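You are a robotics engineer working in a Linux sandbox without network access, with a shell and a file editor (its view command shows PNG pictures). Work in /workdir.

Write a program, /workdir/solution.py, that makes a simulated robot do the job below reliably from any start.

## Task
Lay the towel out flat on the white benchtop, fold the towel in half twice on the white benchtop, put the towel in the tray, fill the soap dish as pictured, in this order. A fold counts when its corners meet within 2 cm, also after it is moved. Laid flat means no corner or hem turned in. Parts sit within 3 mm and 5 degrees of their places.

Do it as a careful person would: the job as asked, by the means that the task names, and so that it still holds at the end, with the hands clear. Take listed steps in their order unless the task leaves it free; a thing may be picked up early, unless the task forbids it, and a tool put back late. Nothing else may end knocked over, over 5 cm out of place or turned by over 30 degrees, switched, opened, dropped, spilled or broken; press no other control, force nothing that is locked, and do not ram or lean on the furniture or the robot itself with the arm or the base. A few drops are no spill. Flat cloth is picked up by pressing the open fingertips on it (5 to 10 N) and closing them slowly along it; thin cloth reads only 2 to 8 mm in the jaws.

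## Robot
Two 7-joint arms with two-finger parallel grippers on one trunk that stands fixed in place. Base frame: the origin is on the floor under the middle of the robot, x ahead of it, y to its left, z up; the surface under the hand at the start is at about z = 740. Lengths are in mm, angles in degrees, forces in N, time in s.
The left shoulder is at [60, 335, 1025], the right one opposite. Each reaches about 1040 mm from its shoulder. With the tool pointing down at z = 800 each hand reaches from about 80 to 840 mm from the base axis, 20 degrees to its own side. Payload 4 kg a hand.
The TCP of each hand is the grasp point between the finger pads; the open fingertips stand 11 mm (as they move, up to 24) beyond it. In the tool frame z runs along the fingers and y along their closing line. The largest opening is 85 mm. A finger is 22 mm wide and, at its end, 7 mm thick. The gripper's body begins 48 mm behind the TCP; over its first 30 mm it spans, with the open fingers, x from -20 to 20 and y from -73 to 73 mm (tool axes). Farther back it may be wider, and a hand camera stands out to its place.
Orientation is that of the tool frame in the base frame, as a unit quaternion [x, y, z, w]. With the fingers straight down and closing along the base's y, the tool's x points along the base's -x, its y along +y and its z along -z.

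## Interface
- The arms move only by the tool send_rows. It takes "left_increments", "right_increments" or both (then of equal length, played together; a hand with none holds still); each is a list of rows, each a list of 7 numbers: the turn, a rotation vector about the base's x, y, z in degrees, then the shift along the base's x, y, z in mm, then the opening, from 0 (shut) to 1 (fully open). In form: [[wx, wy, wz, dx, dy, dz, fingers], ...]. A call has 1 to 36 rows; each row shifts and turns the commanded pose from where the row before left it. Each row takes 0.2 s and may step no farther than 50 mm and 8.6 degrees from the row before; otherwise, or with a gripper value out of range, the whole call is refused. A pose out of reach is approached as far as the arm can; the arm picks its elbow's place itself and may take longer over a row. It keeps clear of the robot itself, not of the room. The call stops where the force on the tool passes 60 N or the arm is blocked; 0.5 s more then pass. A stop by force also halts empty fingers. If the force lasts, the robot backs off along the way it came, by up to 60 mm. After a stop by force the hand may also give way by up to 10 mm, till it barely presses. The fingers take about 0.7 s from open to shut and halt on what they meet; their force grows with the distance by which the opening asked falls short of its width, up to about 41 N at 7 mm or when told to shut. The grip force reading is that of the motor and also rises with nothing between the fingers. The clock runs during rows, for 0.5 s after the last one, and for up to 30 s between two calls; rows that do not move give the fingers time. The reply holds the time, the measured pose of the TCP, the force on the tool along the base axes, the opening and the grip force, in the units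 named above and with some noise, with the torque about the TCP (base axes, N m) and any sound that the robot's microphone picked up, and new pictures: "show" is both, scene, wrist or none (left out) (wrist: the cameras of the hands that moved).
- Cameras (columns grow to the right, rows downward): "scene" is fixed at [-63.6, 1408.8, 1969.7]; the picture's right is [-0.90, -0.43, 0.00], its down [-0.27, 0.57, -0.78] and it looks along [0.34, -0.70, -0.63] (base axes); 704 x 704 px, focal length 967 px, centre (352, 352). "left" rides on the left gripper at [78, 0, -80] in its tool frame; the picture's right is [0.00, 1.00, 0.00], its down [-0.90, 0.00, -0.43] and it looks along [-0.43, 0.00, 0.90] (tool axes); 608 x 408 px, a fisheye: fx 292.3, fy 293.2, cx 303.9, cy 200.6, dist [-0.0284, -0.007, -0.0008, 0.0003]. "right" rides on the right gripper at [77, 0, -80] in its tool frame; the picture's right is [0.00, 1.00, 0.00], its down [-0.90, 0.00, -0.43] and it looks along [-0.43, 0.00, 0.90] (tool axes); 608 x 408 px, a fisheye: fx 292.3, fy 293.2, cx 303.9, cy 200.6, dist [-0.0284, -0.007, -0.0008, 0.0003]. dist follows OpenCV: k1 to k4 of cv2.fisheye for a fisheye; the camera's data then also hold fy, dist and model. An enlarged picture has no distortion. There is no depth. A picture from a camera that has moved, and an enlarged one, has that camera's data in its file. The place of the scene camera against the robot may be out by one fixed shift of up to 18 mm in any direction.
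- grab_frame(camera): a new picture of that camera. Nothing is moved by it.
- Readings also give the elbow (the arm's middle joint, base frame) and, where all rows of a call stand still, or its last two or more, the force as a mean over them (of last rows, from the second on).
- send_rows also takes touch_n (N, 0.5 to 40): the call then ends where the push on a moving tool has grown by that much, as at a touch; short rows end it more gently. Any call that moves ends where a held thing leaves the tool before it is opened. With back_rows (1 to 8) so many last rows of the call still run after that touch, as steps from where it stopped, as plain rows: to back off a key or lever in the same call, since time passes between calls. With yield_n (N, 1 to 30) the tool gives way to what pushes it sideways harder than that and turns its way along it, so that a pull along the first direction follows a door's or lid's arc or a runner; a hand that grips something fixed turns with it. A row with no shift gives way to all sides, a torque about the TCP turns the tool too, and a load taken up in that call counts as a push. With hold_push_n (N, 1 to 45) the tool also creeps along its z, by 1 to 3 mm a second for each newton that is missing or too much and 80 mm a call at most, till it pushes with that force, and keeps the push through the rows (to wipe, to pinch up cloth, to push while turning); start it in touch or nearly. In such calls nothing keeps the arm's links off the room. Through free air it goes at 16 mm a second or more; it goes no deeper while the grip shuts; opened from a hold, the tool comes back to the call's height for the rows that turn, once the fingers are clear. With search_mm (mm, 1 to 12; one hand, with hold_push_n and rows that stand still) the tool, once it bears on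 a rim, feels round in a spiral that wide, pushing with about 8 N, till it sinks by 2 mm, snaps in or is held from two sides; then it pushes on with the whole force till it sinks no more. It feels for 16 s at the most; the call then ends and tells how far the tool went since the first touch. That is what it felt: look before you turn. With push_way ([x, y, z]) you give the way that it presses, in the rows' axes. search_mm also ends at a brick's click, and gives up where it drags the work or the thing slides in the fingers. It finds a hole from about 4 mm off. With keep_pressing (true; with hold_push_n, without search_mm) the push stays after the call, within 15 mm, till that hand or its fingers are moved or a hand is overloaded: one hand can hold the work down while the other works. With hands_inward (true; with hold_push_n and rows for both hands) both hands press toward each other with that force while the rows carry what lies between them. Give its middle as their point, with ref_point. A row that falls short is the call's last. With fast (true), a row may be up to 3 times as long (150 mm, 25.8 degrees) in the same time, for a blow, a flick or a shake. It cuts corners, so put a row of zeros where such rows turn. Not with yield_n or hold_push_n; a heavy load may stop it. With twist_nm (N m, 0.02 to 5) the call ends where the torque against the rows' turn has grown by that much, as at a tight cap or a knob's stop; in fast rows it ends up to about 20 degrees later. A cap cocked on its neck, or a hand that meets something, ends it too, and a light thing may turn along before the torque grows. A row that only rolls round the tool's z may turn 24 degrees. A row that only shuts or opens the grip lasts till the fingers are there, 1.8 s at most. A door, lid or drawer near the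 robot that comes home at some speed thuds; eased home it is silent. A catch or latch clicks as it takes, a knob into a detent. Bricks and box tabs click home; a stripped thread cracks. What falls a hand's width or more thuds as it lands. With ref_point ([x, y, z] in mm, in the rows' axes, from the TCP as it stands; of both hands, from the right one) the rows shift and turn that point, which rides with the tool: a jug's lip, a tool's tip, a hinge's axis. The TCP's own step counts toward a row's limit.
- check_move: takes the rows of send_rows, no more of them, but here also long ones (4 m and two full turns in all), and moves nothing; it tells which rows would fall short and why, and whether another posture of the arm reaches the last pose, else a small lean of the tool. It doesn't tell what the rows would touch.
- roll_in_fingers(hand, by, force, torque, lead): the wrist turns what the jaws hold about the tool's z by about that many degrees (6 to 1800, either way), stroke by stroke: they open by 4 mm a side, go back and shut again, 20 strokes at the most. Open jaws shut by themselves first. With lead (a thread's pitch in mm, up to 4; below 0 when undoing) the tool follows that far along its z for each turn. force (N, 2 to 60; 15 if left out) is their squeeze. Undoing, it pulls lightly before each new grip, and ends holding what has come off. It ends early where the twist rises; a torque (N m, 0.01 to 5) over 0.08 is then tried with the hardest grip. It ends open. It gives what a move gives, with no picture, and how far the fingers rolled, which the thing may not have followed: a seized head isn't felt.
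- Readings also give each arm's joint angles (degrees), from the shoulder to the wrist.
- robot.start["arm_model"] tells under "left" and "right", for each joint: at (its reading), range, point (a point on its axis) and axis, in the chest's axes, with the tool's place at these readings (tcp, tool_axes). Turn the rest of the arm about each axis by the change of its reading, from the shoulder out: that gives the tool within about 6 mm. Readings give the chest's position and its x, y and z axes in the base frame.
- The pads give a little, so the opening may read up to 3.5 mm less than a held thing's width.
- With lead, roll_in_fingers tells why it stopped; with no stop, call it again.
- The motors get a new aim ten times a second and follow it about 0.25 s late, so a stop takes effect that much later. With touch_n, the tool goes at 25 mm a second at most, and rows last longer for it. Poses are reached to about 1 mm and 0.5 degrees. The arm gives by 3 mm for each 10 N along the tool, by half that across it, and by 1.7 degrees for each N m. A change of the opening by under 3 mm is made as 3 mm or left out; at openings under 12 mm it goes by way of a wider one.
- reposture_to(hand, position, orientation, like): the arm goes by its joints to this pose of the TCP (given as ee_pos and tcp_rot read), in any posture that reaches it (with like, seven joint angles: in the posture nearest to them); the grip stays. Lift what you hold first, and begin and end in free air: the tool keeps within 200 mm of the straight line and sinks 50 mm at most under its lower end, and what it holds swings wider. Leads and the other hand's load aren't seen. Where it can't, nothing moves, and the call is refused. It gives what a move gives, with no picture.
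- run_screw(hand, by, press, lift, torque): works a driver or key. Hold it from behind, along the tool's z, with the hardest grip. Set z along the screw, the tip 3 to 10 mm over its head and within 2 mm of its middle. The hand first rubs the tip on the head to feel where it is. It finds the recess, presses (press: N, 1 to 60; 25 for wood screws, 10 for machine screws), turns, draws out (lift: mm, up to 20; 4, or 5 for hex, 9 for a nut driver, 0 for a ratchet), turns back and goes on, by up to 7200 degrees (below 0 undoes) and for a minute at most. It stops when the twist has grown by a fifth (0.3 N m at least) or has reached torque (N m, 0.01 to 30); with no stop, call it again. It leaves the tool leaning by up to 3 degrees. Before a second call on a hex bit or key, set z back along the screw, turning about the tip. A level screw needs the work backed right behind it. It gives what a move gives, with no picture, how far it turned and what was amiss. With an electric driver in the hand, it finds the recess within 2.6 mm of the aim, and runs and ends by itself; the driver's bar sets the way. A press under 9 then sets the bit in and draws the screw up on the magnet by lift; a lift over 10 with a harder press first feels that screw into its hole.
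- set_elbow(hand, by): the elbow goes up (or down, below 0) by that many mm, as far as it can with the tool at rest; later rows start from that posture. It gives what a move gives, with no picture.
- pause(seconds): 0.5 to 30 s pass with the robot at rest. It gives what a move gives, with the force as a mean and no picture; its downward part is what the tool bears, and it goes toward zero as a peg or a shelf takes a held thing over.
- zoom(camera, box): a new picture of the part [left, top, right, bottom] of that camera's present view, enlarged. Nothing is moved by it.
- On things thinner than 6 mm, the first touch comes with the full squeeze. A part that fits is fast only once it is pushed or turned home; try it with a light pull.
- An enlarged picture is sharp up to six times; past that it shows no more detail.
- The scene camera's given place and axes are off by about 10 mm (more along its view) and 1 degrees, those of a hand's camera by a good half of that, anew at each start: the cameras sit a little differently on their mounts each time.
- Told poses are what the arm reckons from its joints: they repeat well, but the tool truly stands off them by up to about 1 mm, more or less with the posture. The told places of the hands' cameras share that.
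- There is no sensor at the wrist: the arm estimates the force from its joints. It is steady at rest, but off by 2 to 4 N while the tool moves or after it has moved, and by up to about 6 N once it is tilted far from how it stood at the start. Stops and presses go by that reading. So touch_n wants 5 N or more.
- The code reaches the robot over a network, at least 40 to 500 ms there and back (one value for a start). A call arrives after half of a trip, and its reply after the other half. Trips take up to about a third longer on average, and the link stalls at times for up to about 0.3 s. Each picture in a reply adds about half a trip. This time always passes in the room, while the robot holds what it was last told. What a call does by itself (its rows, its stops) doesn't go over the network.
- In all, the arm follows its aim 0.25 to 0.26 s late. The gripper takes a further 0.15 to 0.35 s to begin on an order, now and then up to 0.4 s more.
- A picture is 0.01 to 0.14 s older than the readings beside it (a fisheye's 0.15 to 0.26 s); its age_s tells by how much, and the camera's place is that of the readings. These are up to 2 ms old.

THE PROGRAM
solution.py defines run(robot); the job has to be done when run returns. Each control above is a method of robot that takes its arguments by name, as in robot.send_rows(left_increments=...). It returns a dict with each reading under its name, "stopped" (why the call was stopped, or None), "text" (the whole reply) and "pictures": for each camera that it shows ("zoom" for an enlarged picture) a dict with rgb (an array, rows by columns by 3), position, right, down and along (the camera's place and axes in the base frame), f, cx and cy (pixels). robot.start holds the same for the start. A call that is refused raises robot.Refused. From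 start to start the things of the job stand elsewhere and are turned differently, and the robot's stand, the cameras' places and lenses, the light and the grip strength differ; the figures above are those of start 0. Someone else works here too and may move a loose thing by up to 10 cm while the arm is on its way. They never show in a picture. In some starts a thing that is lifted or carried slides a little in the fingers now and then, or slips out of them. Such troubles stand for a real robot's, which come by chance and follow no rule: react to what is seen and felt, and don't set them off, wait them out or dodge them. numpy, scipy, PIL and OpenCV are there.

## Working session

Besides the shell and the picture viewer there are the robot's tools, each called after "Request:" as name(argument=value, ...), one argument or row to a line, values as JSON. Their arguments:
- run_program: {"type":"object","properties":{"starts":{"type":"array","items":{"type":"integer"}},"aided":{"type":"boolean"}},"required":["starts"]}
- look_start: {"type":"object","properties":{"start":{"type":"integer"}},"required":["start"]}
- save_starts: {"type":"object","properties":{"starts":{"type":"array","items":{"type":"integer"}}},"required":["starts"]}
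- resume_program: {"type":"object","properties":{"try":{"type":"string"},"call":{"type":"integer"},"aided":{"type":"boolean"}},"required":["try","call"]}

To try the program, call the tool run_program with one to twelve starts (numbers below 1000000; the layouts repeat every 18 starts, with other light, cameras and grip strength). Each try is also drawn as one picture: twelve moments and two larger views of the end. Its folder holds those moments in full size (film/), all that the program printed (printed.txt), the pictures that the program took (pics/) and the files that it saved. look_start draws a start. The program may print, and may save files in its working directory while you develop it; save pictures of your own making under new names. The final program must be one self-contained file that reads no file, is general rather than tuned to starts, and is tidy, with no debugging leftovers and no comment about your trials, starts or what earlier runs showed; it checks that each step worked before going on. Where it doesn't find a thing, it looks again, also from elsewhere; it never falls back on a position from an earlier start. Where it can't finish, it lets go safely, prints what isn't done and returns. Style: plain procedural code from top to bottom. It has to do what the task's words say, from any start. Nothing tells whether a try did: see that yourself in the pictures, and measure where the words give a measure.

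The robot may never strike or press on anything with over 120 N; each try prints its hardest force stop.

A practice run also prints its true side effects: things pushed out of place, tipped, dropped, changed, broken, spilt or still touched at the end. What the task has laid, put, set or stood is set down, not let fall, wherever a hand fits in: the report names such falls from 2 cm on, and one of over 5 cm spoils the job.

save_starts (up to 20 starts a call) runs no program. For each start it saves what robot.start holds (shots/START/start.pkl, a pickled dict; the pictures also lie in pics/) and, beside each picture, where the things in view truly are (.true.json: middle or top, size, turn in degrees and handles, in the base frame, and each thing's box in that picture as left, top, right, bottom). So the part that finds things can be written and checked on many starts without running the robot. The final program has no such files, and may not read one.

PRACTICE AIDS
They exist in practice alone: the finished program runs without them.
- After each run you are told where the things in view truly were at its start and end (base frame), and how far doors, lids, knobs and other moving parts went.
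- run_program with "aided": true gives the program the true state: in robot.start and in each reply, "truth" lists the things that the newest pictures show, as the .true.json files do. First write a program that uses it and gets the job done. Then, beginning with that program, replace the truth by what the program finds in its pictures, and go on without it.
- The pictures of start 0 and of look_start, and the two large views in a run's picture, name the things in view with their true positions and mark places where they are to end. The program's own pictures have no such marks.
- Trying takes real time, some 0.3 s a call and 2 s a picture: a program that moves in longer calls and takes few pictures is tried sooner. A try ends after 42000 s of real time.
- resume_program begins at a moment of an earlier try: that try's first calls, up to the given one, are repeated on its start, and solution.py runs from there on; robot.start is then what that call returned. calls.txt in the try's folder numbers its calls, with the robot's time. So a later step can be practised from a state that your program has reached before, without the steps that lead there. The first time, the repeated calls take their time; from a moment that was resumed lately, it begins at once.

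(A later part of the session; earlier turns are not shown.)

Request:
run_program(
  starts=[0,1,2,3,4,5,6,7,8,9,12,16],
  aided=true,
)

```text
start 0: the program ran to its end; ended at 1170 s after 471 calls; force stops 0; side effects: none; picture: runs/037_start0/film.png
truly, at the start (base frame, mm): towel middle [573.0, 41.0, 762.0], its own corners [[672.0, 36.0, 743.0], [551.0, -56.0, 743.0], [566.0, -57.0, 761.0], [598.0, 165.0, 743.0]], 28% lying open; white benchtop top [750.0, 60.0, 740.0], turned -90.0 degrees; wash tray top [683.0, 357.0, 746.0], turned -68.0 degrees; soap dish middle [700.0, -226.0, 765.0], turned -168.0 degrees; drain grid middle [556.0, -166.0, 746.0], turned -150.0 degrees; loofah pad middle [593.0, -311.0, 745.0], turned -32.0 degrees; round soap middle [602.0, -409.0, 748.0], turned -165.0 degrees; dish lid middle [429.0, -406.0, 754.0], turned 177.0 degrees; turmeric carton middle [500.0, -615.0, 749.0], turned -82.0 degrees
truly, at the end (base frame, mm): towel middle [468.0, -118.0, 752.0], its own corners [[540.0, -221.0, 750.0], [517.0, -224.0, 758.0], [508.0, -203.0, 768.0], [543.0, -208.0, 743.0]], 27% lying open; white benchtop top [750.0, 60.0, 740.0], turned -90.0 degrees; wash tray top [683.0, 358.0, 746.0], turned -68.0 degrees; soap dish middle [699.0, -227.0, 765.0], turned -168.0 degrees; drain grid middle [700.0, -226.0, 751.0], turned -147.0 degrees; loofah pad middle [699.0, -225.0, 762.0], turned -33.0 degrees; round soap middle [699.0, -225.0, 775.0], turned -165.0 degrees; dish lid middle [699.0, -227.0, 799.0], turned 177.0 degrees; turmeric carton middle [500.0, -615.0, 749.0], turned -82.0 degrees; gift box left front ear middle [490.0, -745.0, 741.0], turned to -0.0 degrees (shut 90.0, open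 0.0); peel carton middle [600.0, -610.0, 749.0], turned -100.0 degrees
truly, parts that move: gift box left front ear turns from 90 (shut) to 0 (open) degrees: -0 at the start, -0 to -0 on the way, -0 at the end; gift box left side turns from 90 (shut) to 0 (open) degrees: -0 at the start, -0 to -0 on the way, -0 at the end; gift box left back ear turns from 90 (shut) to 0 (open) degrees: 0 at the start, 0 to 0 on the way, 0 at the end; gift box front wall turns from 90 (shut) to 0 (open) degrees: -0 at the start, -0 to -0 on the way, -0 at the end; gift box wall top turns from 90 (shut) to 0 (open) degrees: -0 at the start, -0 to -0 on the way, -0 at the end; gift box left lid wing turns from 90 (shut) to 0 (open) degrees: 0 at the start, 0 to 0 on the way, 0 at the end; gift box inner wall turns from 90 (shut) to 0 (open) degrees: 0 at the start, 0 to 0 on the way, 0 at the end
towel: time

start 1: the program ran to its end; ended at 516 s after 265 calls; force stops 0; side effects: none; picture: runs/037_start1/film.png
truly, at the start (base frame, mm): towel middle [638.0, -118.0, 762.0], its own corners [[730.0, -81.0, 743.0], [652.0, -208.0, 743.0], [657.0, -240.0, 783.0], [617.0, 2.0, 743.0]], 29% lying open; white benchtop top [800.0, -90.0, 740.0], turned -90.0 degrees; wash tray top [644.0, 234.0, 746.0], turned -102.0 degrees; soap dish middle [564.0, -445.0, 765.0], turned 85.0 degrees; drain grid middle [585.0, -558.0, 746.0], turned 167.0 degrees; loofah pad middle [475.0, -479.0, 745.0], turned 103.0 degrees; round soap middle [538.0, -302.0, 748.0], turned -24.0 degrees; dish lid middle [702.0, -426.0, 754.0], turned -110.0 degrees; turmeric carton middle [550.0, -765.0, 749.0], turned -82.0 degrees; peel carton middle [650.0, -760.0, 749.0], turned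 -100.0 degrees; rosewater carton middle [740.0, -765.0, 749.0], turned -86.0 degrees; tray middle [644.0, 234.0, 754.0], turned -102.0 degrees
truly, at the end (base frame, mm): towel middle [674.0, 229.0, 764.0], its own corners [[759.0, 280.0, 770.0], [693.0, 300.0, 750.0], [751.0, 289.0, 749.0], [771.0, 280.0, 767.0]], 23% lying open; white benchtop top [800.0, -90.0, 740.0], turned -90.0 degrees; soap dish middle [549.0, -417.0, 765.0], turned 85.0 degrees; drain grid middle [550.0, -417.0, 751.0], turned 164.0 degrees; loofah pad middle [549.0, -417.0, 762.0], turned 101.0 degrees; round soap middle [549.0, -417.0, 775.0], turned -25.0 degrees; dish lid middle [550.0, -417.0, 799.0], turned -110.0 degrees; turmeric carton middle [550.0, -765.0, 749.0], turned -82.0 degrees
truly, parts that move: gift box left back ear turns from 90 (shut) to 0 (open) degrees: 0 at the start, 0 to 0 on the way, 0 at the end; gift box left side turns from 90 (shut) to 0 (open) degrees: -0 at the start, -0 to -0 on the way, -0 at the end; gift box left front ear turns from 90 (shut) to 0 (open) degrees: -0 at the start, -0 to -0 on the way, -0 at the end; gift box left lid wing turns from 90 (shut) to 0 (open) degrees: 0 at the start, 0 to 0 on the way, 0 at the end; gift box front wall turns from 90 (shut) to 0 (open) degrees: -0 at the start, -0 to -0 on the way, -0 at the end; gift box inner wall turns from 90 (shut) to 0 (open) degrees: 0 at the start, 0 to 0 on the way, 0 at the end; gift box wall top turns from 90 (shut) to 0 (open) degrees: -0 at the start, -0 to -0 on the way, -0 at the end

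start 2: the program ran to its end; ended at 379 s after 171 calls; force stops 0; side effects: none; picture: runs/037_start2/film.png
truly, at the start (base frame, mm): towel middle [572.0, -6.0, 761.0], its own corners [[667.0, 21.0, 743.0], [579.0, -104.0, 743.0], [599.0, -100.0, 763.0], [563.0, 114.0, 743.0]], 28% lying open; white benchtop top [700.0, -40.0, 740.0], turned -90.0 degrees; wash tray top [537.0, 276.0, 746.0], turned -67.0 degrees; soap dish middle [557.0, -476.0, 765.0], turned -8.0 degrees; drain grid middle [571.0, -345.0, 746.0], turned -15.0 degrees; loofah pad middle [706.0, -421.0, 745.0], turned 107.0 degrees; round soap middle [469.0, -370.0, 748.0], turned -76.0 degrees; dish lid middle [672.0, -212.0, 754.0], turned -82.0 degrees; tray middle [537.0, 276.0, 754.0], turned -67.0 degrees; peel carton middle [550.0, -710.0, 749.0], turned -100.0 degrees; turmeric carton middle [450.0, -715.0, 749.0], turned -82.0 degrees; rosewater carton middle [640.0, -715.0, 749.0], turned -86.0 degrees; soap leaflet middle [928.0, -286.0, 873.0], turned -92.0 degrees
truly, at the end (base frame, mm): towel middle [418.0, -208.0, 753.0], its own corners [[486.0, -300.0, 751.0], [489.0, -299.0, 758.0], [487.0, -298.0, 766.0], [491.0, -298.0, 743.0]], 25% lying open; white benchtop top [700.0, -40.0, 740.0], turned -90.0 degrees; wash tray top [537.0, 276.0, 746.0], turned -67.0 degrees; soap dish middle [557.0, -476.0, 765.0], turned -8.0 degrees; drain grid middle [420.0, -443.0, 746.0], turned -15.0 degrees; loofah pad middle [466.0, -522.0, 745.0], turned 108.0 degrees; round soap middle [371.0, -522.0, 748.0], turned -76.0 degrees; dish lid middle [635.0, -521.0, 754.0], turned -82.0 degrees; soap leaflet middle [928.0, -286.0, 873.0], turned -92.0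 degrees
truly, parts that move: gift box left front ear turns from 90 (shut) to 0 (open) degrees: -0 at the start, -0 to -0 on the way, -0 at the end; gift box left back ear turns from 90 (shut) to 0 (open) degrees: 0 at the start, 0 to 0 on the way, 0 at the end; gift box left lid wing turns from 90 (shut) to 0 (open) degrees: 0 at the start, 0 to 0 on the way, 0 at the end; gift box left side turns from 90 (shut) to 0 (open) degrees: -0 at the start, -0 to -0 on the way, -0 at the end; gift box back wall turns from 90 (shut) to 0 (open) degrees: -0 at the start, -0 to -0 on the way, -0 at the end
Stopped: the left hand did not get there: out of reach. Not in place: towel, grid, loofah, soap, lid.
The hands could not be taken clear: the left hand did not get there: out of reach

start 3: the program ran to its end; ended at 1028 s after 482 calls; force stops 0; side effects: none; picture: runs/037_start3/film.png
truly, at the start (base frame, mm): towel middle [570.0, 2.0, 762.0], its own corners [[670.0, 7.0, 743.0], [555.0, -94.0, 743.0], [570.0, -96.0, 765.0], [581.0, 116.0, 776.0]], 27% lying open; white benchtop top [750.0, -40.0, 740.0], turned -90.0 degrees; wash tray top [676.0, 229.0, 746.0], turned -82.0 degrees; soap dish middle [560.0, -292.0, 765.0], turned -167.0 degrees; drain grid middle [466.0, -234.0, 746.0], turned 11.0 degrees; loofah pad middle [623.0, -460.0, 745.0], turned -80.0 degrees; round soap middle [726.0, -305.0, 748.0], turned 103.0 degrees; dish lid middle [454.0, -419.0, 754.0], turned -148.0 degrees; turmeric carton middle [500.0, -715.0, 749.0], turned -82.0 degrees; tray middle [676.0, 229.0, 754.0], turned -82.0 degrees; peel carton middle [600.0, -710.0, 749.0], turned -100.0 degrees
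truly, at the end (base frame, mm): towel middle [525.0, -151.0, 747.0], its own corners [[685.0, -19.0, 743.0], [534.0, -321.0, 743.0], [532.0, -330.0, 748.0], [676.0, -20.0, 755.0]], 47% lying open; white benchtop top [750.0, -40.0, 740.0], turned -90.0 degrees; wash tray top [678.0, 233.0, 746.0], turned -82.0 degrees; soap dish middle [589.0, -292.0, 765.0], turned -166.0 degrees; drain grid middle [588.0, -292.0, 751.0], turned 11.0 degrees; loofah pad middle [591.0, -291.0, 762.0], turned -77.0 degrees; round soap middle [591.0, -292.0, 775.0], turned 103.0 degrees; dish lid middle [590.0, -292.0, 799.0], turned -148.0 degrees; turmeric carton middle [500.0, -715.0, 749.0], turned -82.0 degrees
truly, parts that move: gift box left front ear turns from 90 (shut) to 0 (open) degrees: -0 at the start, -0 to -0 on the way, -0 at the end; gift box left side turns from 90 (shut) to 0 (open) degrees: -0 at the start, -0 to -0 on the way, -0 at the end; gift box left back ear turns from 90 (shut) to 0 (open) degrees: 0 at the start, 0 to 0 on the way, 0 at the end; gift box left lid wing turns from 90 (shut) to 0 (open) degrees: 0 at the start, 0 to 0 on the way, 0 at the end; gift box inner wall turns from 90 (shut) to 0 (open) degrees: 0 at the start, 0 to 0 on the way, 0 at the end; gift box wall top turns from 90 (shut) to 0 (open) degrees: -0 at the start, -0 to -0 on the way, -0 at the end
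towel: time

start 4: the program ran to its end; ended at 316 s after 135 calls; force stops 0; side effects: none; picture: runs/037_start4/film.png
truly, at the start (base frame, mm): towel middle [469.0, 37.0, 762.0], its own corners [[564.0, 60.0, 743.0], [471.0, -60.0, 743.0], [497.0, -56.0, 761.0], [462.0, 155.0, 743.0]], 27% lying open; white benchtop top [650.0, 10.0, 740.0], turned -90.0 degrees; wash tray top [570.0, 315.0, 746.0], turned -97.0 degrees; soap dish middle [462.0, -431.0, 765.0], turned -179.0 degrees; drain grid middle [423.0, -299.0, 746.0], turned -110.0 degrees; loofah pad middle [412.0, -194.0, 745.0], turned -118.0 degrees; round soap middle [337.0, -400.0, 748.0], turned -180.0 degrees; dish lid middle [516.0, -206.0, 754.0], turned -80.0 degrees; peel carton middle [500.0, -660.0, 749.0], turned -100.0 degrees; rosewater carton middle [590.0, -665.0, 749.0], turned -86.0 degrees; turmeric carton middle [400.0, -665.0, 749.0], turned -82.0 degrees; soap leaflet middle [764.0, -229.0, 873.0], turned -107.0 degrees; tray middle [570.0, 315.0, 754.0], turned -97.0 degrees
truly, at the end (base frame, mm): towel middle [384.0, -145.0, 752.0], its own corners [[454.0, -226.0, 769.0], [459.0, -229.0, 743.0], [455.0, -240.0, 748.0], [454.0, -241.0, 762.0]], 26% lying open; white benchtop top [650.0, 10.0, 740.0], turned -90.0 degrees; wash tray top [570.0, 315.0, 746.0], turned -97.0 degrees; soap dish middle [462.0, -431.0, 765.0], turned -179.0 degrees; drain grid middle [577.0, -415.0, 746.0], turned -110.0 degrees; loofah pad middle [401.0, -375.0, 745.0], turned -118.0 degrees; round soap middle [337.0, -400.0, 748.0], turned -180.0 degrees; dish lid middle [376.0, -470.0, 754.0], turned -79.0 degrees; soap leaflet middle [764.0, -229.0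, 873.0], turned -107.0 degrees
truly, parts that move: gift box left front ear turns from 90 (shut) to 0 (open) degrees: -0 at the start, -0 to -0 on the way, -0 at the end; gift box left side turns from 90 (shut) to 0 (open) degrees: -0 at the start, -0 to -0 on the way, -0 at the end; gift box left back ear turns from 90 (shut) to 0 (open) degrees: 0 at the start, 0 to 0 on the way, 0 at the end; gift box left lid wing turns from 90 (shut) to 0 (open) degrees: 0 at the start, 0 to 0 on the way, 0 at the end; gift box front wall turns from 90 (shut) to 0 (open) degrees: -0 at the start, -0 to -0 on the way, -0 at the end; gift box inner wall turns from 90 (shut) to 0 (open) degrees: 0 at the start, 0 to 0 on the way, 0 at the end
Stopped: the left hand did not get there: out of reach. Not in place: towel, grid, loofah, soap, lid.
The hands could not be taken clear: the left hand did not get there: out of reach

start 5: the program ran to its end; ended at 779 s after 336 calls; force stops 0; side effects: none; picture: runs/037_start5/film.png
truly, at the start (base frame, mm): towel middle [444.0, 3.0, 761.0], its own corners [[529.0, 51.0, 743.0], [480.0, -93.0, 743.0], [486.0, -85.0, 765.0], [405.0, 118.0, 743.0]], 28% lying open; white benchtop top [600.0, -40.0, 740.0], turned -90.0 degrees; wash tray top [413.0, 274.0, 746.0], turned -105.0 degrees; soap dish middle [549.0, -282.0, 765.0], turned 89.0 degrees; drain grid middle [359.0, -417.0, 746.0], turned 43.0 degrees; loofah pad middle [379.0, -518.0, 745.0], turned 179.0 degrees; round soap middle [430.0, -201.0, 748.0], turned -87.0 degrees; dish lid middle [588.0, -427.0, 754.0], turned 133.0 degrees; tray middle [413.0, 274.0, 754.0], turned -105.0 degrees; soap leaflet middle [785.0, -239.0, 873.0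], turned -83.0 degrees; rosewater carton middle [540.0, -715.0, 749.0], turned -86.0 degrees; peel carton middle [450.0, -710.0, 749.0], turned -100.0 degrees
truly, at the end (base frame, mm): towel middle [330.0, -201.0, 752.0], its own corners [[402.0, -286.0, 770.0], [402.0, -289.0, 743.0], [399.0, -302.0, 747.0], [400.0, -302.0, 763.0]], 25% lying open; white benchtop top [600.0, -40.0, 740.0], turned -90.0 degrees; wash tray top [413.0, 274.0, 746.0], turned -105.0 degrees; soap dish middle [476.0, -506.0, 765.0], turned 89.0 degrees; drain grid middle [284.0, -522.0, 746.0], turned 42.0 degrees; loofah pad middle [379.0, -518.0, 745.0], turned 179.0 degrees; round soap middle [332.0, -433.0, 748.0], turned -87.0 degrees; dish lid middle [588.0, -427.0, 754.0], turned 133.0 degrees; soap leaflet middle [785.0, -239.0, 873.0], turned -83.0 degrees
truly, parts that move: gift box left side turns from 90 (shut) to 0 (open) degrees: -0 at the start, -0 to -0 on the way, -0 at the end; gift box left back ear turns from 90 (shut) to 0 (open) degrees: 0 at the start, 0 to 0 on the way, 0 at the end; gift box left lid wing turns from 90 (shut) to 0 (open) degrees: 0 at the start, 0 to 0 on the way, 0 at the end; gift box left front ear turns from 90 (shut) to 0 (open) degrees: -0 at the start, -0 to -0 on the way, -0 at the end
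Stopped: the left hand did not get there: out of reach. Not in place: towel, grid, loofah, soap, lid.
The hands could not be taken clear: the left hand did not get there: out of reach

start 6: the program ran to its end; ended at 1166 s after 503 calls; force stops 0; side effects: none; picture: runs/037_start6/film.png
truly, at the start (base frame, mm): towel middle [628.0, 61.0, 761.0], its own corners [[719.0, 104.0, 743.0], [655.0, -36.0, 743.0], [632.0, -87.0, 785.0], [596.0, 184.0, 743.0]], 32% lying open; white benchtop top [750.0, 10.0, 740.0], turned -90.0 degrees; wash tray top [618.0, 335.0, 746.0], turned -121.0 degrees; soap dish middle [649.0, -324.0, 765.0], turned 170.0 degrees; drain grid middle [617.0, -443.0, 746.0], turned 100.0 degrees; loofah pad middle [568.0, -223.0, 745.0], turned 173.0 degrees; round soap middle [499.0, -304.0, 748.0], turned 53.0 degrees; dish lid middle [769.0, -369.0, 754.0], turned 18.0 degrees; tray middle [618.0, 335.0, 754.0], turned -121.0 degrees
truly, at the end (base frame, mm): towel middle [515.0, -99.0, 767.0], its own corners [[586.0, -58.0, 760.0], [414.0, -109.0, 754.0], [603.0, -65.0, 761.0], [596.0, -66.0, 759.0]], 17% lying open; white benchtop top [750.0, 10.0, 740.0], turned -90.0 degrees; wash tray top [618.0, 335.0, 746.0], turned -121.0 degrees; soap dish middle [658.0, -310.0, 765.0], turned 170.0 degrees; drain grid middle [658.0, -310.0, 751.0], turned 101.0 degrees; loofah pad middle [658.0, -309.0, 762.0], turned 176.0 degrees; round soap middle [658.0, -310.0, 775.0], turned 72.0 degrees; dish lid middle [658.0, -310.0, 799.0], turned 19.0 degrees; turmeric carton middle [500.0, -665.0, 749.0], turned -82.0 degrees; gift box left front ear middle [490.0, -795.0, 741.0], turned to -0.0 degrees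 (shut 90.0, open 0.0); peel carton middle [600.0, -660.0, 749.0], turned -100.0 degrees
truly, parts that move: gift box left front ear turns from 90 (shut) to 0 (open) degrees: -0 at the start, -0 to -0 on the way, -0 at the end; gift box left side turns from 90 (shut) to 0 (open) degrees: -0 at the start, -0 to -0 on the way, -0 at the end; gift box left back ear turns from 90 (shut) to 0 (open) degrees: 0 at the start, 0 to 0 on the way, 0 at the end; gift box inner wall turns from 90 (shut) to 0 (open) degrees: 0 at the start, 0 to 0 on the way, 0 at the end; gift box wall top turns from 90 (shut) to 0 (open) degrees: -0 at the start, -0 to -0 on the way, -0 at the end; gift box left lid wing turns from 90 (shut) to 0 (open) degrees: 0 at the start, 0 to 0 on the way, 0 at the end
towel: time

start 7: the program ran to its end; ended at 724 s after 300 calls; force stops 0; side effects: none; picture: runs/037_start7/film.png
truly, at the start (base frame, mm): towel middle [538.0, 117.0, 762.0], its own corners [[626.0, 158.0, 743.0], [564.0, 17.0, 743.0], [577.0, 29.0, 763.0], [507.0, 236.0, 743.0]], 28% lying open; white benchtop top [750.0, 60.0, 740.0], turned -90.0 degrees; wash tray top [700.0, 394.0, 746.0], turned -80.0 degrees; soap dish middle [433.0, -331.0, 765.0], turned -60.0 degrees; drain grid middle [525.0, -172.0, 746.0], turned 33.0 degrees; loofah pad middle [432.0, -90.0, 745.0], turned -179.0 degrees; round soap middle [586.0, -292.0, 748.0], turned -96.0 degrees; dish lid middle [808.0, -345.0, 754.0], turned 30.0 degrees; turmeric carton middle [500.0, -615.0, 749.0], turned -82.0 degrees; peel carton middle [600.0, -610.0, 749.0], turned -100.0 degrees; rosewater carton middle [690.0, -615.0, 749.0], turned -86.0 degrees
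truly, at the end (base frame, mm): towel middle [485.0, 2.0, 759.0], its own corners [[622.0, -57.0, 746.0], [492.0, 245.0, 757.0], [522.0, 20.0, 755.0], [439.0, -230.0, 743.0]], 38% lying open; white benchtop top [750.0, 60.0, 740.0], turned -90.0 degrees; wash tray top [547.0, 133.0, 746.0], turned 169.0 degrees; soap dish middle [433.0, -331.0, 765.0], turned -60.0 degrees; drain grid middle [683.0, -423.0, 746.0], turned 34.0 degrees; loofah pad middle [538.0, -342.0, 745.0], turned -178.0 degrees; round soap middle [587.0, -422.0, 748.0], turned -97.0 degrees; dish lid middle [808.0, -345.0, 754.0], turned 30.0 degrees; turmeric carton middle [500.0, -615.0, 749.0], turned -82.0 degrees; gift box left front ear middle [490.0, -745.0, 741.0], turned to -0.0 degrees (shut 90.0, open 0.0); peel carton middle [600.0, -610.0, 749.0], turned -100.0 degrees
truly, parts that move: gift box left front ear turns from 90 (shut) to 0 (open) degrees: -0 at the start, -0 to -0 on the way, -0 at the end; gift box left side turns from 90 (shut) to 0 (open) degrees: -0 at the start, -0 to -0 on the way, -0 at the end; gift box left back ear turns from 90 (shut) to 0 (open) degrees: 0 at the start, 0 to 0 on the way, 0 at the end; gift box left lid wing turns from 90 (shut) to 0 (open) degrees: 0 at the start, 0 to 0 on the way, 0 at the end; gift box back wall turns from 90 (shut) to 0 (open) degrees: -0 at the start, -0 to -0 on the way, -0 at the end
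Stopped: the left hand did not get there: out of reach. Not in place: towel, grid, loofah, soap, lid.

start 8: the program ran to its end; ended at 635 s after 325 calls; force stops 0; side effects: none; picture: runs/037_start8/film.png
truly, at the start (base frame, mm): towel middle [627.0, 94.0, 761.0], its own corners [[710.0, 154.0, 743.0], [662.0, 17.0, 743.0], [656.0, -52.0, 781.0], [583.0, 203.0, 743.0]], 32% lying open; white benchtop top [750.0, 60.0, 740.0], turned -90.0 degrees; wash tray top [628.0, 330.0, 746.0], turned -97.0 degrees; soap dish middle [550.0, -206.0, 765.0], turned -164.0 degrees; drain grid middle [468.0, -414.0, 746.0], turned 75.0 degrees; loofah pad middle [721.0, -208.0, 745.0], turned 13.0 degrees; round soap middle [518.0, -315.0, 748.0], turned 60.0 degrees; dish lid middle [656.0, -348.0, 754.0], turned -44.0 degrees; tray middle [628.0, 330.0, 754.0], turned -97.0 degrees; turmeric carton middle [500.0, -615.0, 749.0], turned -82.0 degrees
truly, at the end (base frame, mm): towel middle [644.0, 332.0, 761.0], its own corners [[730.0, 391.0, 770.0], [725.0, 397.0, 750.0], [729.0, 399.0, 756.0], [733.0, 392.0, 765.0]], 24% lying open; white benchtop top [750.0, 60.0, 740.0], turned -90.0 degrees; wash tray top [628.0, 330.0, 746.0], turned -97.0 degrees; soap dish middle [553.0, -206.0, 765.0], turned -164.0 degrees; drain grid middle [552.0, -205.0, 751.0], turned 73.0 degrees; loofah pad middle [554.0, -205.0, 762.0], turned 11.0 degrees; round soap middle [553.0, -207.0, 775.0], turned 59.0 degrees; dish lid middle [553.0, -207.0, 799.0], turned -44.0 degrees; turmeric carton middle [500.0, -615.0, 749.0], turned -82.0 degrees; gift box left front ear middle [490.0, -745.0, 741.0], turned to -0.0 degrees (shut 90.0, open 0.0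); peel carton middle [600.0, -610.0, 749.0], turned -100.0 degrees
truly, parts that move: gift box left front ear turns from 90 (shut) to 0 (open) degrees: -0 at the start, -0 to -0 on the way, -0 at the end; gift box left side turns from 90 (shut) to 0 (open) degrees: -0 at the start, -0 to -0 on the way, -0 at the end; gift box left back ear turns from 90 (shut) to 0 (open) degrees: 0 at the start, 0 to 0 on the way, 0 at the end; gift box left lid wing turns from 90 (shut) to 0 (open) degrees: 0 at the start, 0 to 0 on the way, 0 at the end; gift box front wall turns from 90 (shut) to 0 (open) degrees: -0 at the start, -0 to -0 on the way, -0 at the end; gift box wall top turns from 90 (shut) to 0 (open) degrees: -0 at the start, -0 to -0 on the way, -0 at the end

start 9: the program ran to its end; ended at 1173 s after 533 calls; force stops 0; side effects: none; picture: runs/037_start9/film.png
truly, at the start (base frame, mm): towel middle [532.0, 142.0, 761.0], its own corners [[627.0, 171.0, 743.0], [537.0, 48.0, 743.0], [541.0, 39.0, 777.0], [523.0, 261.0, 743.0]], 28% lying open; white benchtop top [750.0, 110.0, 740.0], turned -90.0 degrees; wash tray top [634.0, 455.0, 746.0], turned -117.0 degrees; soap dish middle [430.0, -136.0, 765.0], turned 78.0 degrees; drain grid middle [479.0, -2.0, 746.0], turned 132.0 degrees; loofah pad middle [734.0, -177.0, 745.0], turned -62.0 degrees; round soap middle [481.0, -236.0, 748.0], turned 29.0 degrees; dish lid middle [599.0, -231.0, 754.0], turned 110.0 degrees
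truly, at the end (base frame, mm): towel middle [439.0, 331.0, 761.0], its own corners [[517.0, 349.0, 750.0], [548.0, 322.0, 768.0], [549.0, 301.0, 759.0], [545.0, 297.0, 754.0]], 25% lying open; white benchtop top [750.0, 110.0, 740.0], turned -90.0 degrees; wash tray top [418.0, 350.0, 746.0], turned -134.0 degrees; soap dish middle [432.0, -135.0, 765.0], turned 77.0 degrees; drain grid middle [431.0, -134.0, 751.0], turned 131.0 degrees; loofah pad middle [431.0, -135.0, 762.0], turned -58.0 degrees; round soap middle [429.0, -134.0, 775.0], turned 32.0 degrees; dish lid middle [433.0, -135.0, 799.0], turned 110.0 degrees; turmeric carton middle [500.0, -565.0, 749.0], turned -82.0 degrees; gift box left front ear middle [490.0, -694.0, 741.0], turned to -0.0 degrees (shut 90.0, open 0.0); tray middle [418.0, 350.0, 754.0], turned -134.0 degrees; gift box inner wall middle [438.0, -800.0, 741.0], turned to 0.0 degrees (shut 90.0, open 0.0); gift box wall top middle [465.0, -800.0, 741.0], turned to -0.0 degrees (shut 90.0, open 0.0); peel carton middle [600.0, -560.0, 749.0], turned -100.0 degrees; gift box front wall middle [492.0, -800.0, 741.0], turned to -0.0 degrees (shut 90.0, open 0.0); gift box left side middle [590.0, -694.0, 741.0], turned to -0.0 degrees (shut 90.0, open 0.0)
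truly, parts that move: gift box left front ear turns from 90 (shut) to 0 (open) degrees: -0 at the start, -0 to -0 on the way, -0 at the end; gift box left side turns from 90 (shut) to 0 (open) degrees: -0 at the start, -0 to -0 on the way, -0 at the end; gift box left back ear turns from 90 (shut) to 0 (open) degrees: 0 at the start, 0 to 0 on the way, 0 at the end; gift box inner wall turns from 90 (shut) to 0 (open) degrees: 0 at the start, 0 to 0 on the way, 0 at the end; gift box wall top turns from 90 (shut) to 0 (open) degrees: -0 at the start, -0 to -0 on the way, -0 at the end; gift box left lid wing turns from 90 (shut) to 0 (open) degrees: 0 at the start, 0 to 0 on the way, 0 at the end; gift box front wall turns from 90 (shut) to 0 (open) degrees: -0 at the start, -0 to -0 on the way, -0 at the end

start 12: the program ran to its end; ended at 368 s after 169 calls; force stops 0; side effects: none; picture: runs/037_start12/film.png
truly, at the start (base frame, mm): towel middle [452.0, -37.0, 761.0], its own corners [[543.0, 3.0, 743.0], [472.0, -133.0, 743.0], [492.0, -115.0, 763.0], [430.0, 74.0, 743.0]], 27% lying open; white benchtop top [700.0, -40.0, 740.0], turned -90.0 degrees; wash tray top [616.0, 239.0, 746.0], turned -107.0 degrees; soap dish middle [565.0, -353.0, 765.0], turned -92.0 degrees; drain grid middle [417.0, -298.0, 746.0], turned 141.0 degrees; loofah pad middle [659.0, -331.0, 745.0], turned 152.0 degrees; round soap middle [528.0, -477.0, 748.0], turned -158.0 degrees; dish lid middle [723.0, -461.0, 754.0], turned 82.0 degrees; turmeric carton middle [450.0, -715.0, 749.0], turned -82.0 degrees; tray middle [616.0, 239.0, 754.0], turned -107.0 degrees; peel carton middle [550.0, -710.0, 749.0], turned -100.0 degrees
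truly, at the end (base frame, mm): towel middle [436.0, -234.0, 752.0], its own corners [[508.0, -331.0, 762.0], [508.0, -325.0, 748.0], [509.0, -320.0, 743.0], [506.0, -316.0, 774.0]], 25% lying open; white benchtop top [700.0, -40.0, 740.0], turned -90.0 degrees; soap dish middle [631.0, -524.0, 765.0], turned -92.0 degrees; drain grid middle [456.0, -523.0, 746.0], turned 141.0 degrees; loofah pad middle [392.0, -467.0, 745.0], turned 154.0 degrees; round soap middle [528.0, -477.0, 748.0], turned -158.0 degrees; dish lid middle [723.0, -461.0, 754.0], turned 82.0 degrees; peel carton middle [550.0, -710.0, 749.0], turned -100.0 degrees; turmeric carton middle [450.0, -715.0, 749.0], turned -82.0 degrees; soap leaflet middle [912.0, -154.0, 873.0], turned -89.0 degrees; rosewater carton middle [640.0, -715.0, 749.0], turned -86.0 degrees
truly, parts that move: gift box left front ear turns from 90 (shut) to 0 (open) degrees: -0 at the start, -0 to -0 on the way, -0 at the end; gift box left side turns from 90 (shut) to 0 (open) degrees: -0 at the start, -0 to -0 on the way, -0 at the end; gift box left back ear turns from 90 (shut) to 0 (open) degrees: 0 at the start, 0 to 0 on the way, 0 at the end; gift box front wall turns from 90 (shut) to 0 (open) degrees: -0 at the start, -0 to -0 on the way, -0 at the end; gift box wall top turns from 90 (shut) to 0 (open) degrees: -0 at the start, -0 to -0 on the way, -0 at the end; gift box left lid wing turns from 90 (shut) to 0 (open) degrees: 0 at the start, 0 to 0 on the way, 0 at the end; gift box back wall turns from 90 (shut) to 0 (open) degrees: -0 at the start, -0 to -0 on the way, -0 at the end
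Stopped: the left hand did not get there: out of reach. Not in place: towel, grid, loofah, soap, lid.
The hands could not be taken clear: the left hand did not get there: out of reach

start 16: the program ran to its end; ended at 1008 s after 458 calls; force stops 0; side effects: none; picture: runs/037_start16/film.png
truly, at the start (base frame, mm): towel middle [355.0, 68.0, 762.0], its own corners [[437.0, 123.0, 743.0], [402.0, -24.0, 743.0], [411.0, -4.0, 760.0], [305.0, 181.0, 743.0]], 28% lying open; white benchtop top [600.0, 60.0, 740.0], turned -90.0 degrees; wash tray top [441.0, 365.0, 746.0], turned -66.0 degrees; soap dish middle [412.0, -161.0, 765.0], turned 91.0 degrees; drain grid middle [294.0, -119.0, 746.0], turned -5.0 degrees; loofah pad middle [546.0, -254.0, 745.0], turned -119.0 degrees; round soap middle [285.0, -390.0, 748.0], turned 116.0 degrees; dish lid middle [418.0, -336.0, 754.0], turned 129.0 degrees; peel carton middle [450.0, -610.0, 749.0], turned -100.0 degrees; rosewater carton middle [540.0, -615.0, 749.0], turned -86.0 degrees; soap leaflet middle [762.0, -140.0, 873.0], turned -75.0 degrees; turmeric carton middle [350.0, -615.0, 749.0], turned -82.0 degrees; tray middle [441.0, 365.0, 754.0], turned -66.0 degrees
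truly, at the end (base frame, mm): towel middle [463.0, 379.0, 766.0], its own corners [[479.0, 464.0, 762.0], [461.0, 453.0, 749.0], [473.0, 459.0, 749.0], [476.0, 465.0, 752.0]], 21% lying open; white benchtop top [600.0, 60.0, 740.0], turned -90.0 degrees; wash tray top [441.0, 365.0, 746.0], turned -66.0 degrees; soap dish middle [413.0, -159.0, 765.0], turned 91.0 degrees; drain grid middle [413.0, -159.0, 751.0], turned -6.0 degrees; loofah pad middle [414.0, -158.0, 762.0], turned -121.0 degrees; round soap middle [414.0, -156.0, 775.0], turned 117.0 degrees; dish lid middle [414.0, -159.0, 799.0], turned 129.0 degrees; turmeric carton middle [350.0, -615.0, 749.0], turned -82.0 degrees; peel carton middle [450.0, -610.0, 749.0], turned -100.0 degrees; gift box left front ear middle [340.0, -744.0, 741.0], turned to -0.0 degrees (shut 90.0, open 0.0); gift box left side middle [440.0, -744.0, 741.0], turned to -0.0 degrees (shut 90.0, open 0.0); rosewater carton middle [540.0, -615.0, 749.0], turned -86.0 degrees; tray middle [441.0, 365.0, 754.0], turned -66.0 degrees; gift box left back ear middle [538.0, -745.0, 741.0], turned to 0.0 degrees (shut 90.0, open 0.0); gift box front wall middle [342.0, -850.0, 741.0], turned to -0.0 degrees (shut 90.0, open 0.0)
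truly, parts that move: gift box left front ear turns from 90 (shut) to 0 (open) degrees: -0 at the start, -0 to -0 on the way, -0 at the end; gift box left side turns from 90 (shut) to 0 (open) degrees: -0 at the start, -0 to -0 on the way, -0 at the end; gift box inner wall turns from 90 (shut) to 0 (open) degrees: 0 at the start, 0 to 0 on the way, 0 at the end; gift box wall top turns from 90 (shut) to 0 (open) degrees: -0 at the start, -0 to -0 on the way, -0 at the end; gift box left back ear turns from 90 (shut) to 0 (open) degrees: 0 at the start, 0 to 0 on the way, 0 at the end; gift box front wall turns from 90 (shut) to 0 (open) degrees: -0 at the start, -0 to -0 on the way, -0 at the end; gift box left lid wing turns from 90 (shut) to 0 (open) degrees: 0 at the start, 0 to 0 on the way, 0 at the end
towel: time
```

```bash
cd /workdir; python dev/story.py 037
```

```text
037_start0 m m m v0(0.28) U v1(0.29) v2(0.39) v3(0.45) v4(0.59) S v5(0.76) U v6(0.53) v7(0.57) S v8(1.00) 
   F1 v9[153x412 f0.93 3,-12,z13 -75,-6,z20] slide v10[150x410 f0.94 3,-12,z13 -77,-2,z18] F2 v11[153x203 f0.96 MAX74 -4,-4,z19 -74,-8,z14 -3,-8,z7] TRAY v12[154x212 f0.89 MAX74 -4,-4,z19 -74,-8,z14 -3,-8,z7] v13(0.24) TRAY v14[170x221 f0.86 MAX97 35,-83,z37 -5,6,z21 3,5,z15] v15(0.23) U v16(0.37) v17(0.35) v18(0.42) v19(0.54) S v20(0.98) 
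   F1 v21[154x407 f0.94 1,-13,z9 -3,-14,z9] slide v22[149x409 f0.96 1,-14,z9 -3,-14,z9] F2 v23[176x214 f0.84 MAX36 -35,5,z28 -26,-16,z18 -3,-13,z10] m i i i i !!lid is not seen in fingers; NOTSEEN i
037_start1 m m m v0(0.29) U v1(0.35) v2(0.42) S v3(1.00) 
   F1 v4[156x411 f0.93 7,-14,z14 -3,-7,z9] slide v5[152x411 f0.94 7,-14,z14 -3,-8,z9] F2 v6[156x205 f0.94 MAX13 -2,5,z32 3,-5,z21 -2,-8,z9] TRAY slide v7[156x204 f0.94 MAX13 -2,5,z31 3,-5,z21 -2,-8,z9] TRAY v8[155x207 f0.95 MAX13 -2,5,z31 3,-5,z21 -2,-8,z9] v9(0.23) m i i i i
037_start12 m m !!loofah is not in fingers; m m v0(0.27) U v1(0.36) v2(0.35) v3(0.52) S v4(0.98) S v5(0.99) 
   F1 v6[153x412 f0.95 5,-12,z11 -1,-5,z9] slide v7[152x413 f0.95 5,-13,z12 -2,-5,z8] F2 !!left out of reach; !!left out of reach;
037_start16 m m m m v0(0.28) U v1(0.40) v2(0.45) v3(0.54) S v4(0.92) S v5(0.97) 
   F1 v6[159x405 f0.93 -7,-15,z16 2,7,z11] slide v7[161x404 f0.93 -7,-14,z16 2,7,z10] F2 v8[170x210 f0.89 MAX15 -3,12,z21 -7,-3,z17 0,6,z9] TRAY v9[171x218 f0.88 MAX15 -3,12,z21 -7,-3,z17 0,6,z9] v10(0.24) U v11(0.46) v12(0.56) S v13(0.95) U v14(0.44) v15(0.34) S v16(0.92) S v17(0.90) S v18(0.99) 
   F1 v19[153x410 f0.93 2,-12,z13 -3,-14,z7] slide v20[150x411 f0.95 2,-13,z13 -4,-15,z8] F2 v21[152x208 f0.96 MAX19 -2,-13,z29 -2,-19,z18 -5,-14,z10] TRAY v22[153x216 f0.95 MAX19 -2,-13,z29 -2,-19,z18 -5,-14,z10] v23(0.21) m i i i i
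037_start2 m m m m v0(0.28) U v1(0.32) v2(0.46) v3(0.46) S v4(0.86) S v5(0.98) 
   F1 v6[154x404 f0.95 11,-17,z8 -3,-1,z13] slide v7[156x404 f0.94 11,-17,z8 -5,-1,z12] F2 !!left out of reach; !!left out of reach;
037_start3 m m m m v0(0.27) U !!left stopped in row 4 (left han; v1(0.29) U v2(0.19) v3(0.31) v4(0.45) !!right hand does not hold towel; v5(0.24) U v6(0.35) v7(0.44) v8(0.54) v9(0.58) U v10(0.45) v11(0.59) S v12(0.94) S v13(0.98) 
   F1 v14[161x411 f0.94 -7,-19,z17 -14,0,z20] slide v15[164x412 f0.94 -10,-19,z16 -14,0,z20] F2 v16[169x208 f0.93 MAX13 -2,-1,z26 -12,-7,z17 -13,-2,z9] TRAY slide v17[167x205 f0.94 MAX12 -1,-1,z25 -11,-6,z16 -12,-1,z9] TRAY v18[172x211 f0.81 MAX12 -1,-1,z25 -11,-6,z16 -12,-1,z9] v19(0.26) U v20(0.37) v21(0.52) S v22(0.95) S v23(0.97) S v24(0.97) 
   F1 v25[156x409 f0.92 -8,-4,z15 0,-9,z8] slide v26[165x407 f0.81 -9,-1,z15 -2,-9,z8] m i i i i
037_start4 m m m v0(0.27) U v1(0.40) v2(0.47) S v3(0.98) 
   F1 v4[151x409 f0.95 6,-16,z11 -3,-11,z8] slide v5[151x410 f0.95 4,-16,z11 -4,-11,z9] F2 !!left out of reach; !!left out of reach;
037_start5 m !!dish is not in fingers; m m m v0(0.28) U v1(0.53) v2(0.49) S v3(0.99) 
   F1 v4[154x409 f0.93 5,-15,z9 -3,-11,z4] slide v5[149x410 f0.95 6,-16,z9 4,10,z3] F2 !!left out of reach; v6[218x234 f0.68 MAX219 59,203,z33 45,215,z3 3,11,z3] U v7(0.40) v8(0.40) v9(0.33) v10(0.43) S v11(0.57) U v12(0.45) v13(0.58) S v14(0.96) S v15(0.93) S v16(0.96) 
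   F1 v17[155x410 f0.92 4,-11,z11 -1,-13,z6] slide v18[151x414 f0.93 4,-11,z11 -3,-12,z7] F2 !!left out of reach; !!left out of reach;
037_start6 m m !!lid is not in fingers; m m m v0(0.32) U v1(0.30) v2(0.43) v3(0.53) v4(0.57) S v5(0.97) S v6(0.98) 
   F1 v7[154x410 f0.95 3,-17,z14 -5,1,z16] slide v8[158x410 f0.94 1,-17,z14 -6,1,z16] F2 v9[162x206 f0.95 MAX12 0,9,z28 -1,-3,z20 -6,-1,z10] TRAY slide v10[161x204 f0.95 MAX13 2,10,z27 0,-3,z19 -5,0,z10] TRAY v11[161x210 f0.95 MAX13 2,10,z27 0,-3,z19 -5,0,z10] v12(0.24) U v13(0.38) v14(0.47) v15(0.56) S v16(0.90) S v17(0.90) S v18(0.98) 
   F1 v19[159x412 f0.92 10,-7,z9 -2,-8,z8] slide v20[157x411 f0.93 10,-7,z9 -3,-8,z8] F2 v21[163x215 f0.92 MAX224 -157,149,z24 1,-10,z23 -3,-8,z7] TRAY v22[164x223 f0.92 MAX224 -157,149,z24 1,-10,z23 -3,-8,z7] !!left out of reach; v23(0.17) m i i i !!soap is not in fingers; NOTSEEN i !!soap is not in fingers; NOTSEEN i i
037_start7 m m !!grid is not in fingers; m m v0(0.28) U v1(0.48) v2(0.49) S v3(0.96) 
   F1 v4[157x413 f0.91 4,-6,z9 -6,-9,z5] slide v5[151x412 f0.94 4,-7,z9 -6,-9,z5] F2 v6[157x211 f0.91 MAX11 -5,1,z29 -6,-10,z27 -6,-9,z8] TRAY v7[159x215 f0.82 MAX11 -5,1,z29 -6,-10,z27 -6,-9,z8] v8(0.25) U !!left hand does not hold towel; v9(0.26) U v10(0.26) !!left hand does not hold towel; v11(0.26) U v12(0.28) v13(0.18) v14(0.27) v15(0.39) S v16(0.58) U v17(0.52) !!left out of reach; !!left out of reach;
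037_start8 m m m m v0(0.32) U v1(0.39) v2(0.38) v3(0.39) U v4(0.46) v5(0.54) S v6(0.89) S v7(0.98) 
   F1 v8[152x409 f0.95 7,-18,z7 2,0,z10] slide v9[155x409 f0.94 7,-18,z8 1,0,z11] F2 v10[158x205 f0.94 MAX7 -4,0,z31 -3,-7,z16 1,-1,z11] TRAY v11[159x210 f0.94 MAX7 -4,0,z31 -3,-7,z16 1,-1,z11] v12(0.24) m i i !!loofah is not in fingers; NOTSEEN i i i
037_start9 m m m m !!loofah is not in fingers; m !!loofah is not in fingers; m !!loofah is not in fingers; m !!loofah is not in fingers; m m v0(0.29) U v1(0.42) v2(0.52) v3(0.63) S v4(0.98) 
   F1 v5[154x409 f0.95 5,-2,z10 0,-12,z7] slide v6[154x406 f0.96 5,-3,z10 1,-12,z7] F2 v7[166x219 f0.90 MAX237 2,-13,z28 -156,164,z24 1,-11,z8] TRAY v8[167x180 f0.92 MAX237 2,-13,z28 -156,164,z24 1,-11,z8] v9(0.21) U v10(0.24) v11(0.18) v12(0.24) v13(0.39) v14(0.41) U v15(0.39) v16(0.41) v17(0.49) v18(0.39) S v19(0.96) 
   F1 v20[155x406 f0.93 0,-15,z10 -1,-11,z12] slide v21[150x405 f0.94 1,-15,z9 -1,-11,z12] F2 v22[160x211 f0.93 MAX31 12,18,z26 3,-2,z14 -1,-11,z10] TRAY v23[156x180 f0.95 MAX31 12,18,z26 3,-2,z14 -1,-11,z10] v24(0.25) m i i !!loofah is not in fingers; NOTSEEN i i i
```

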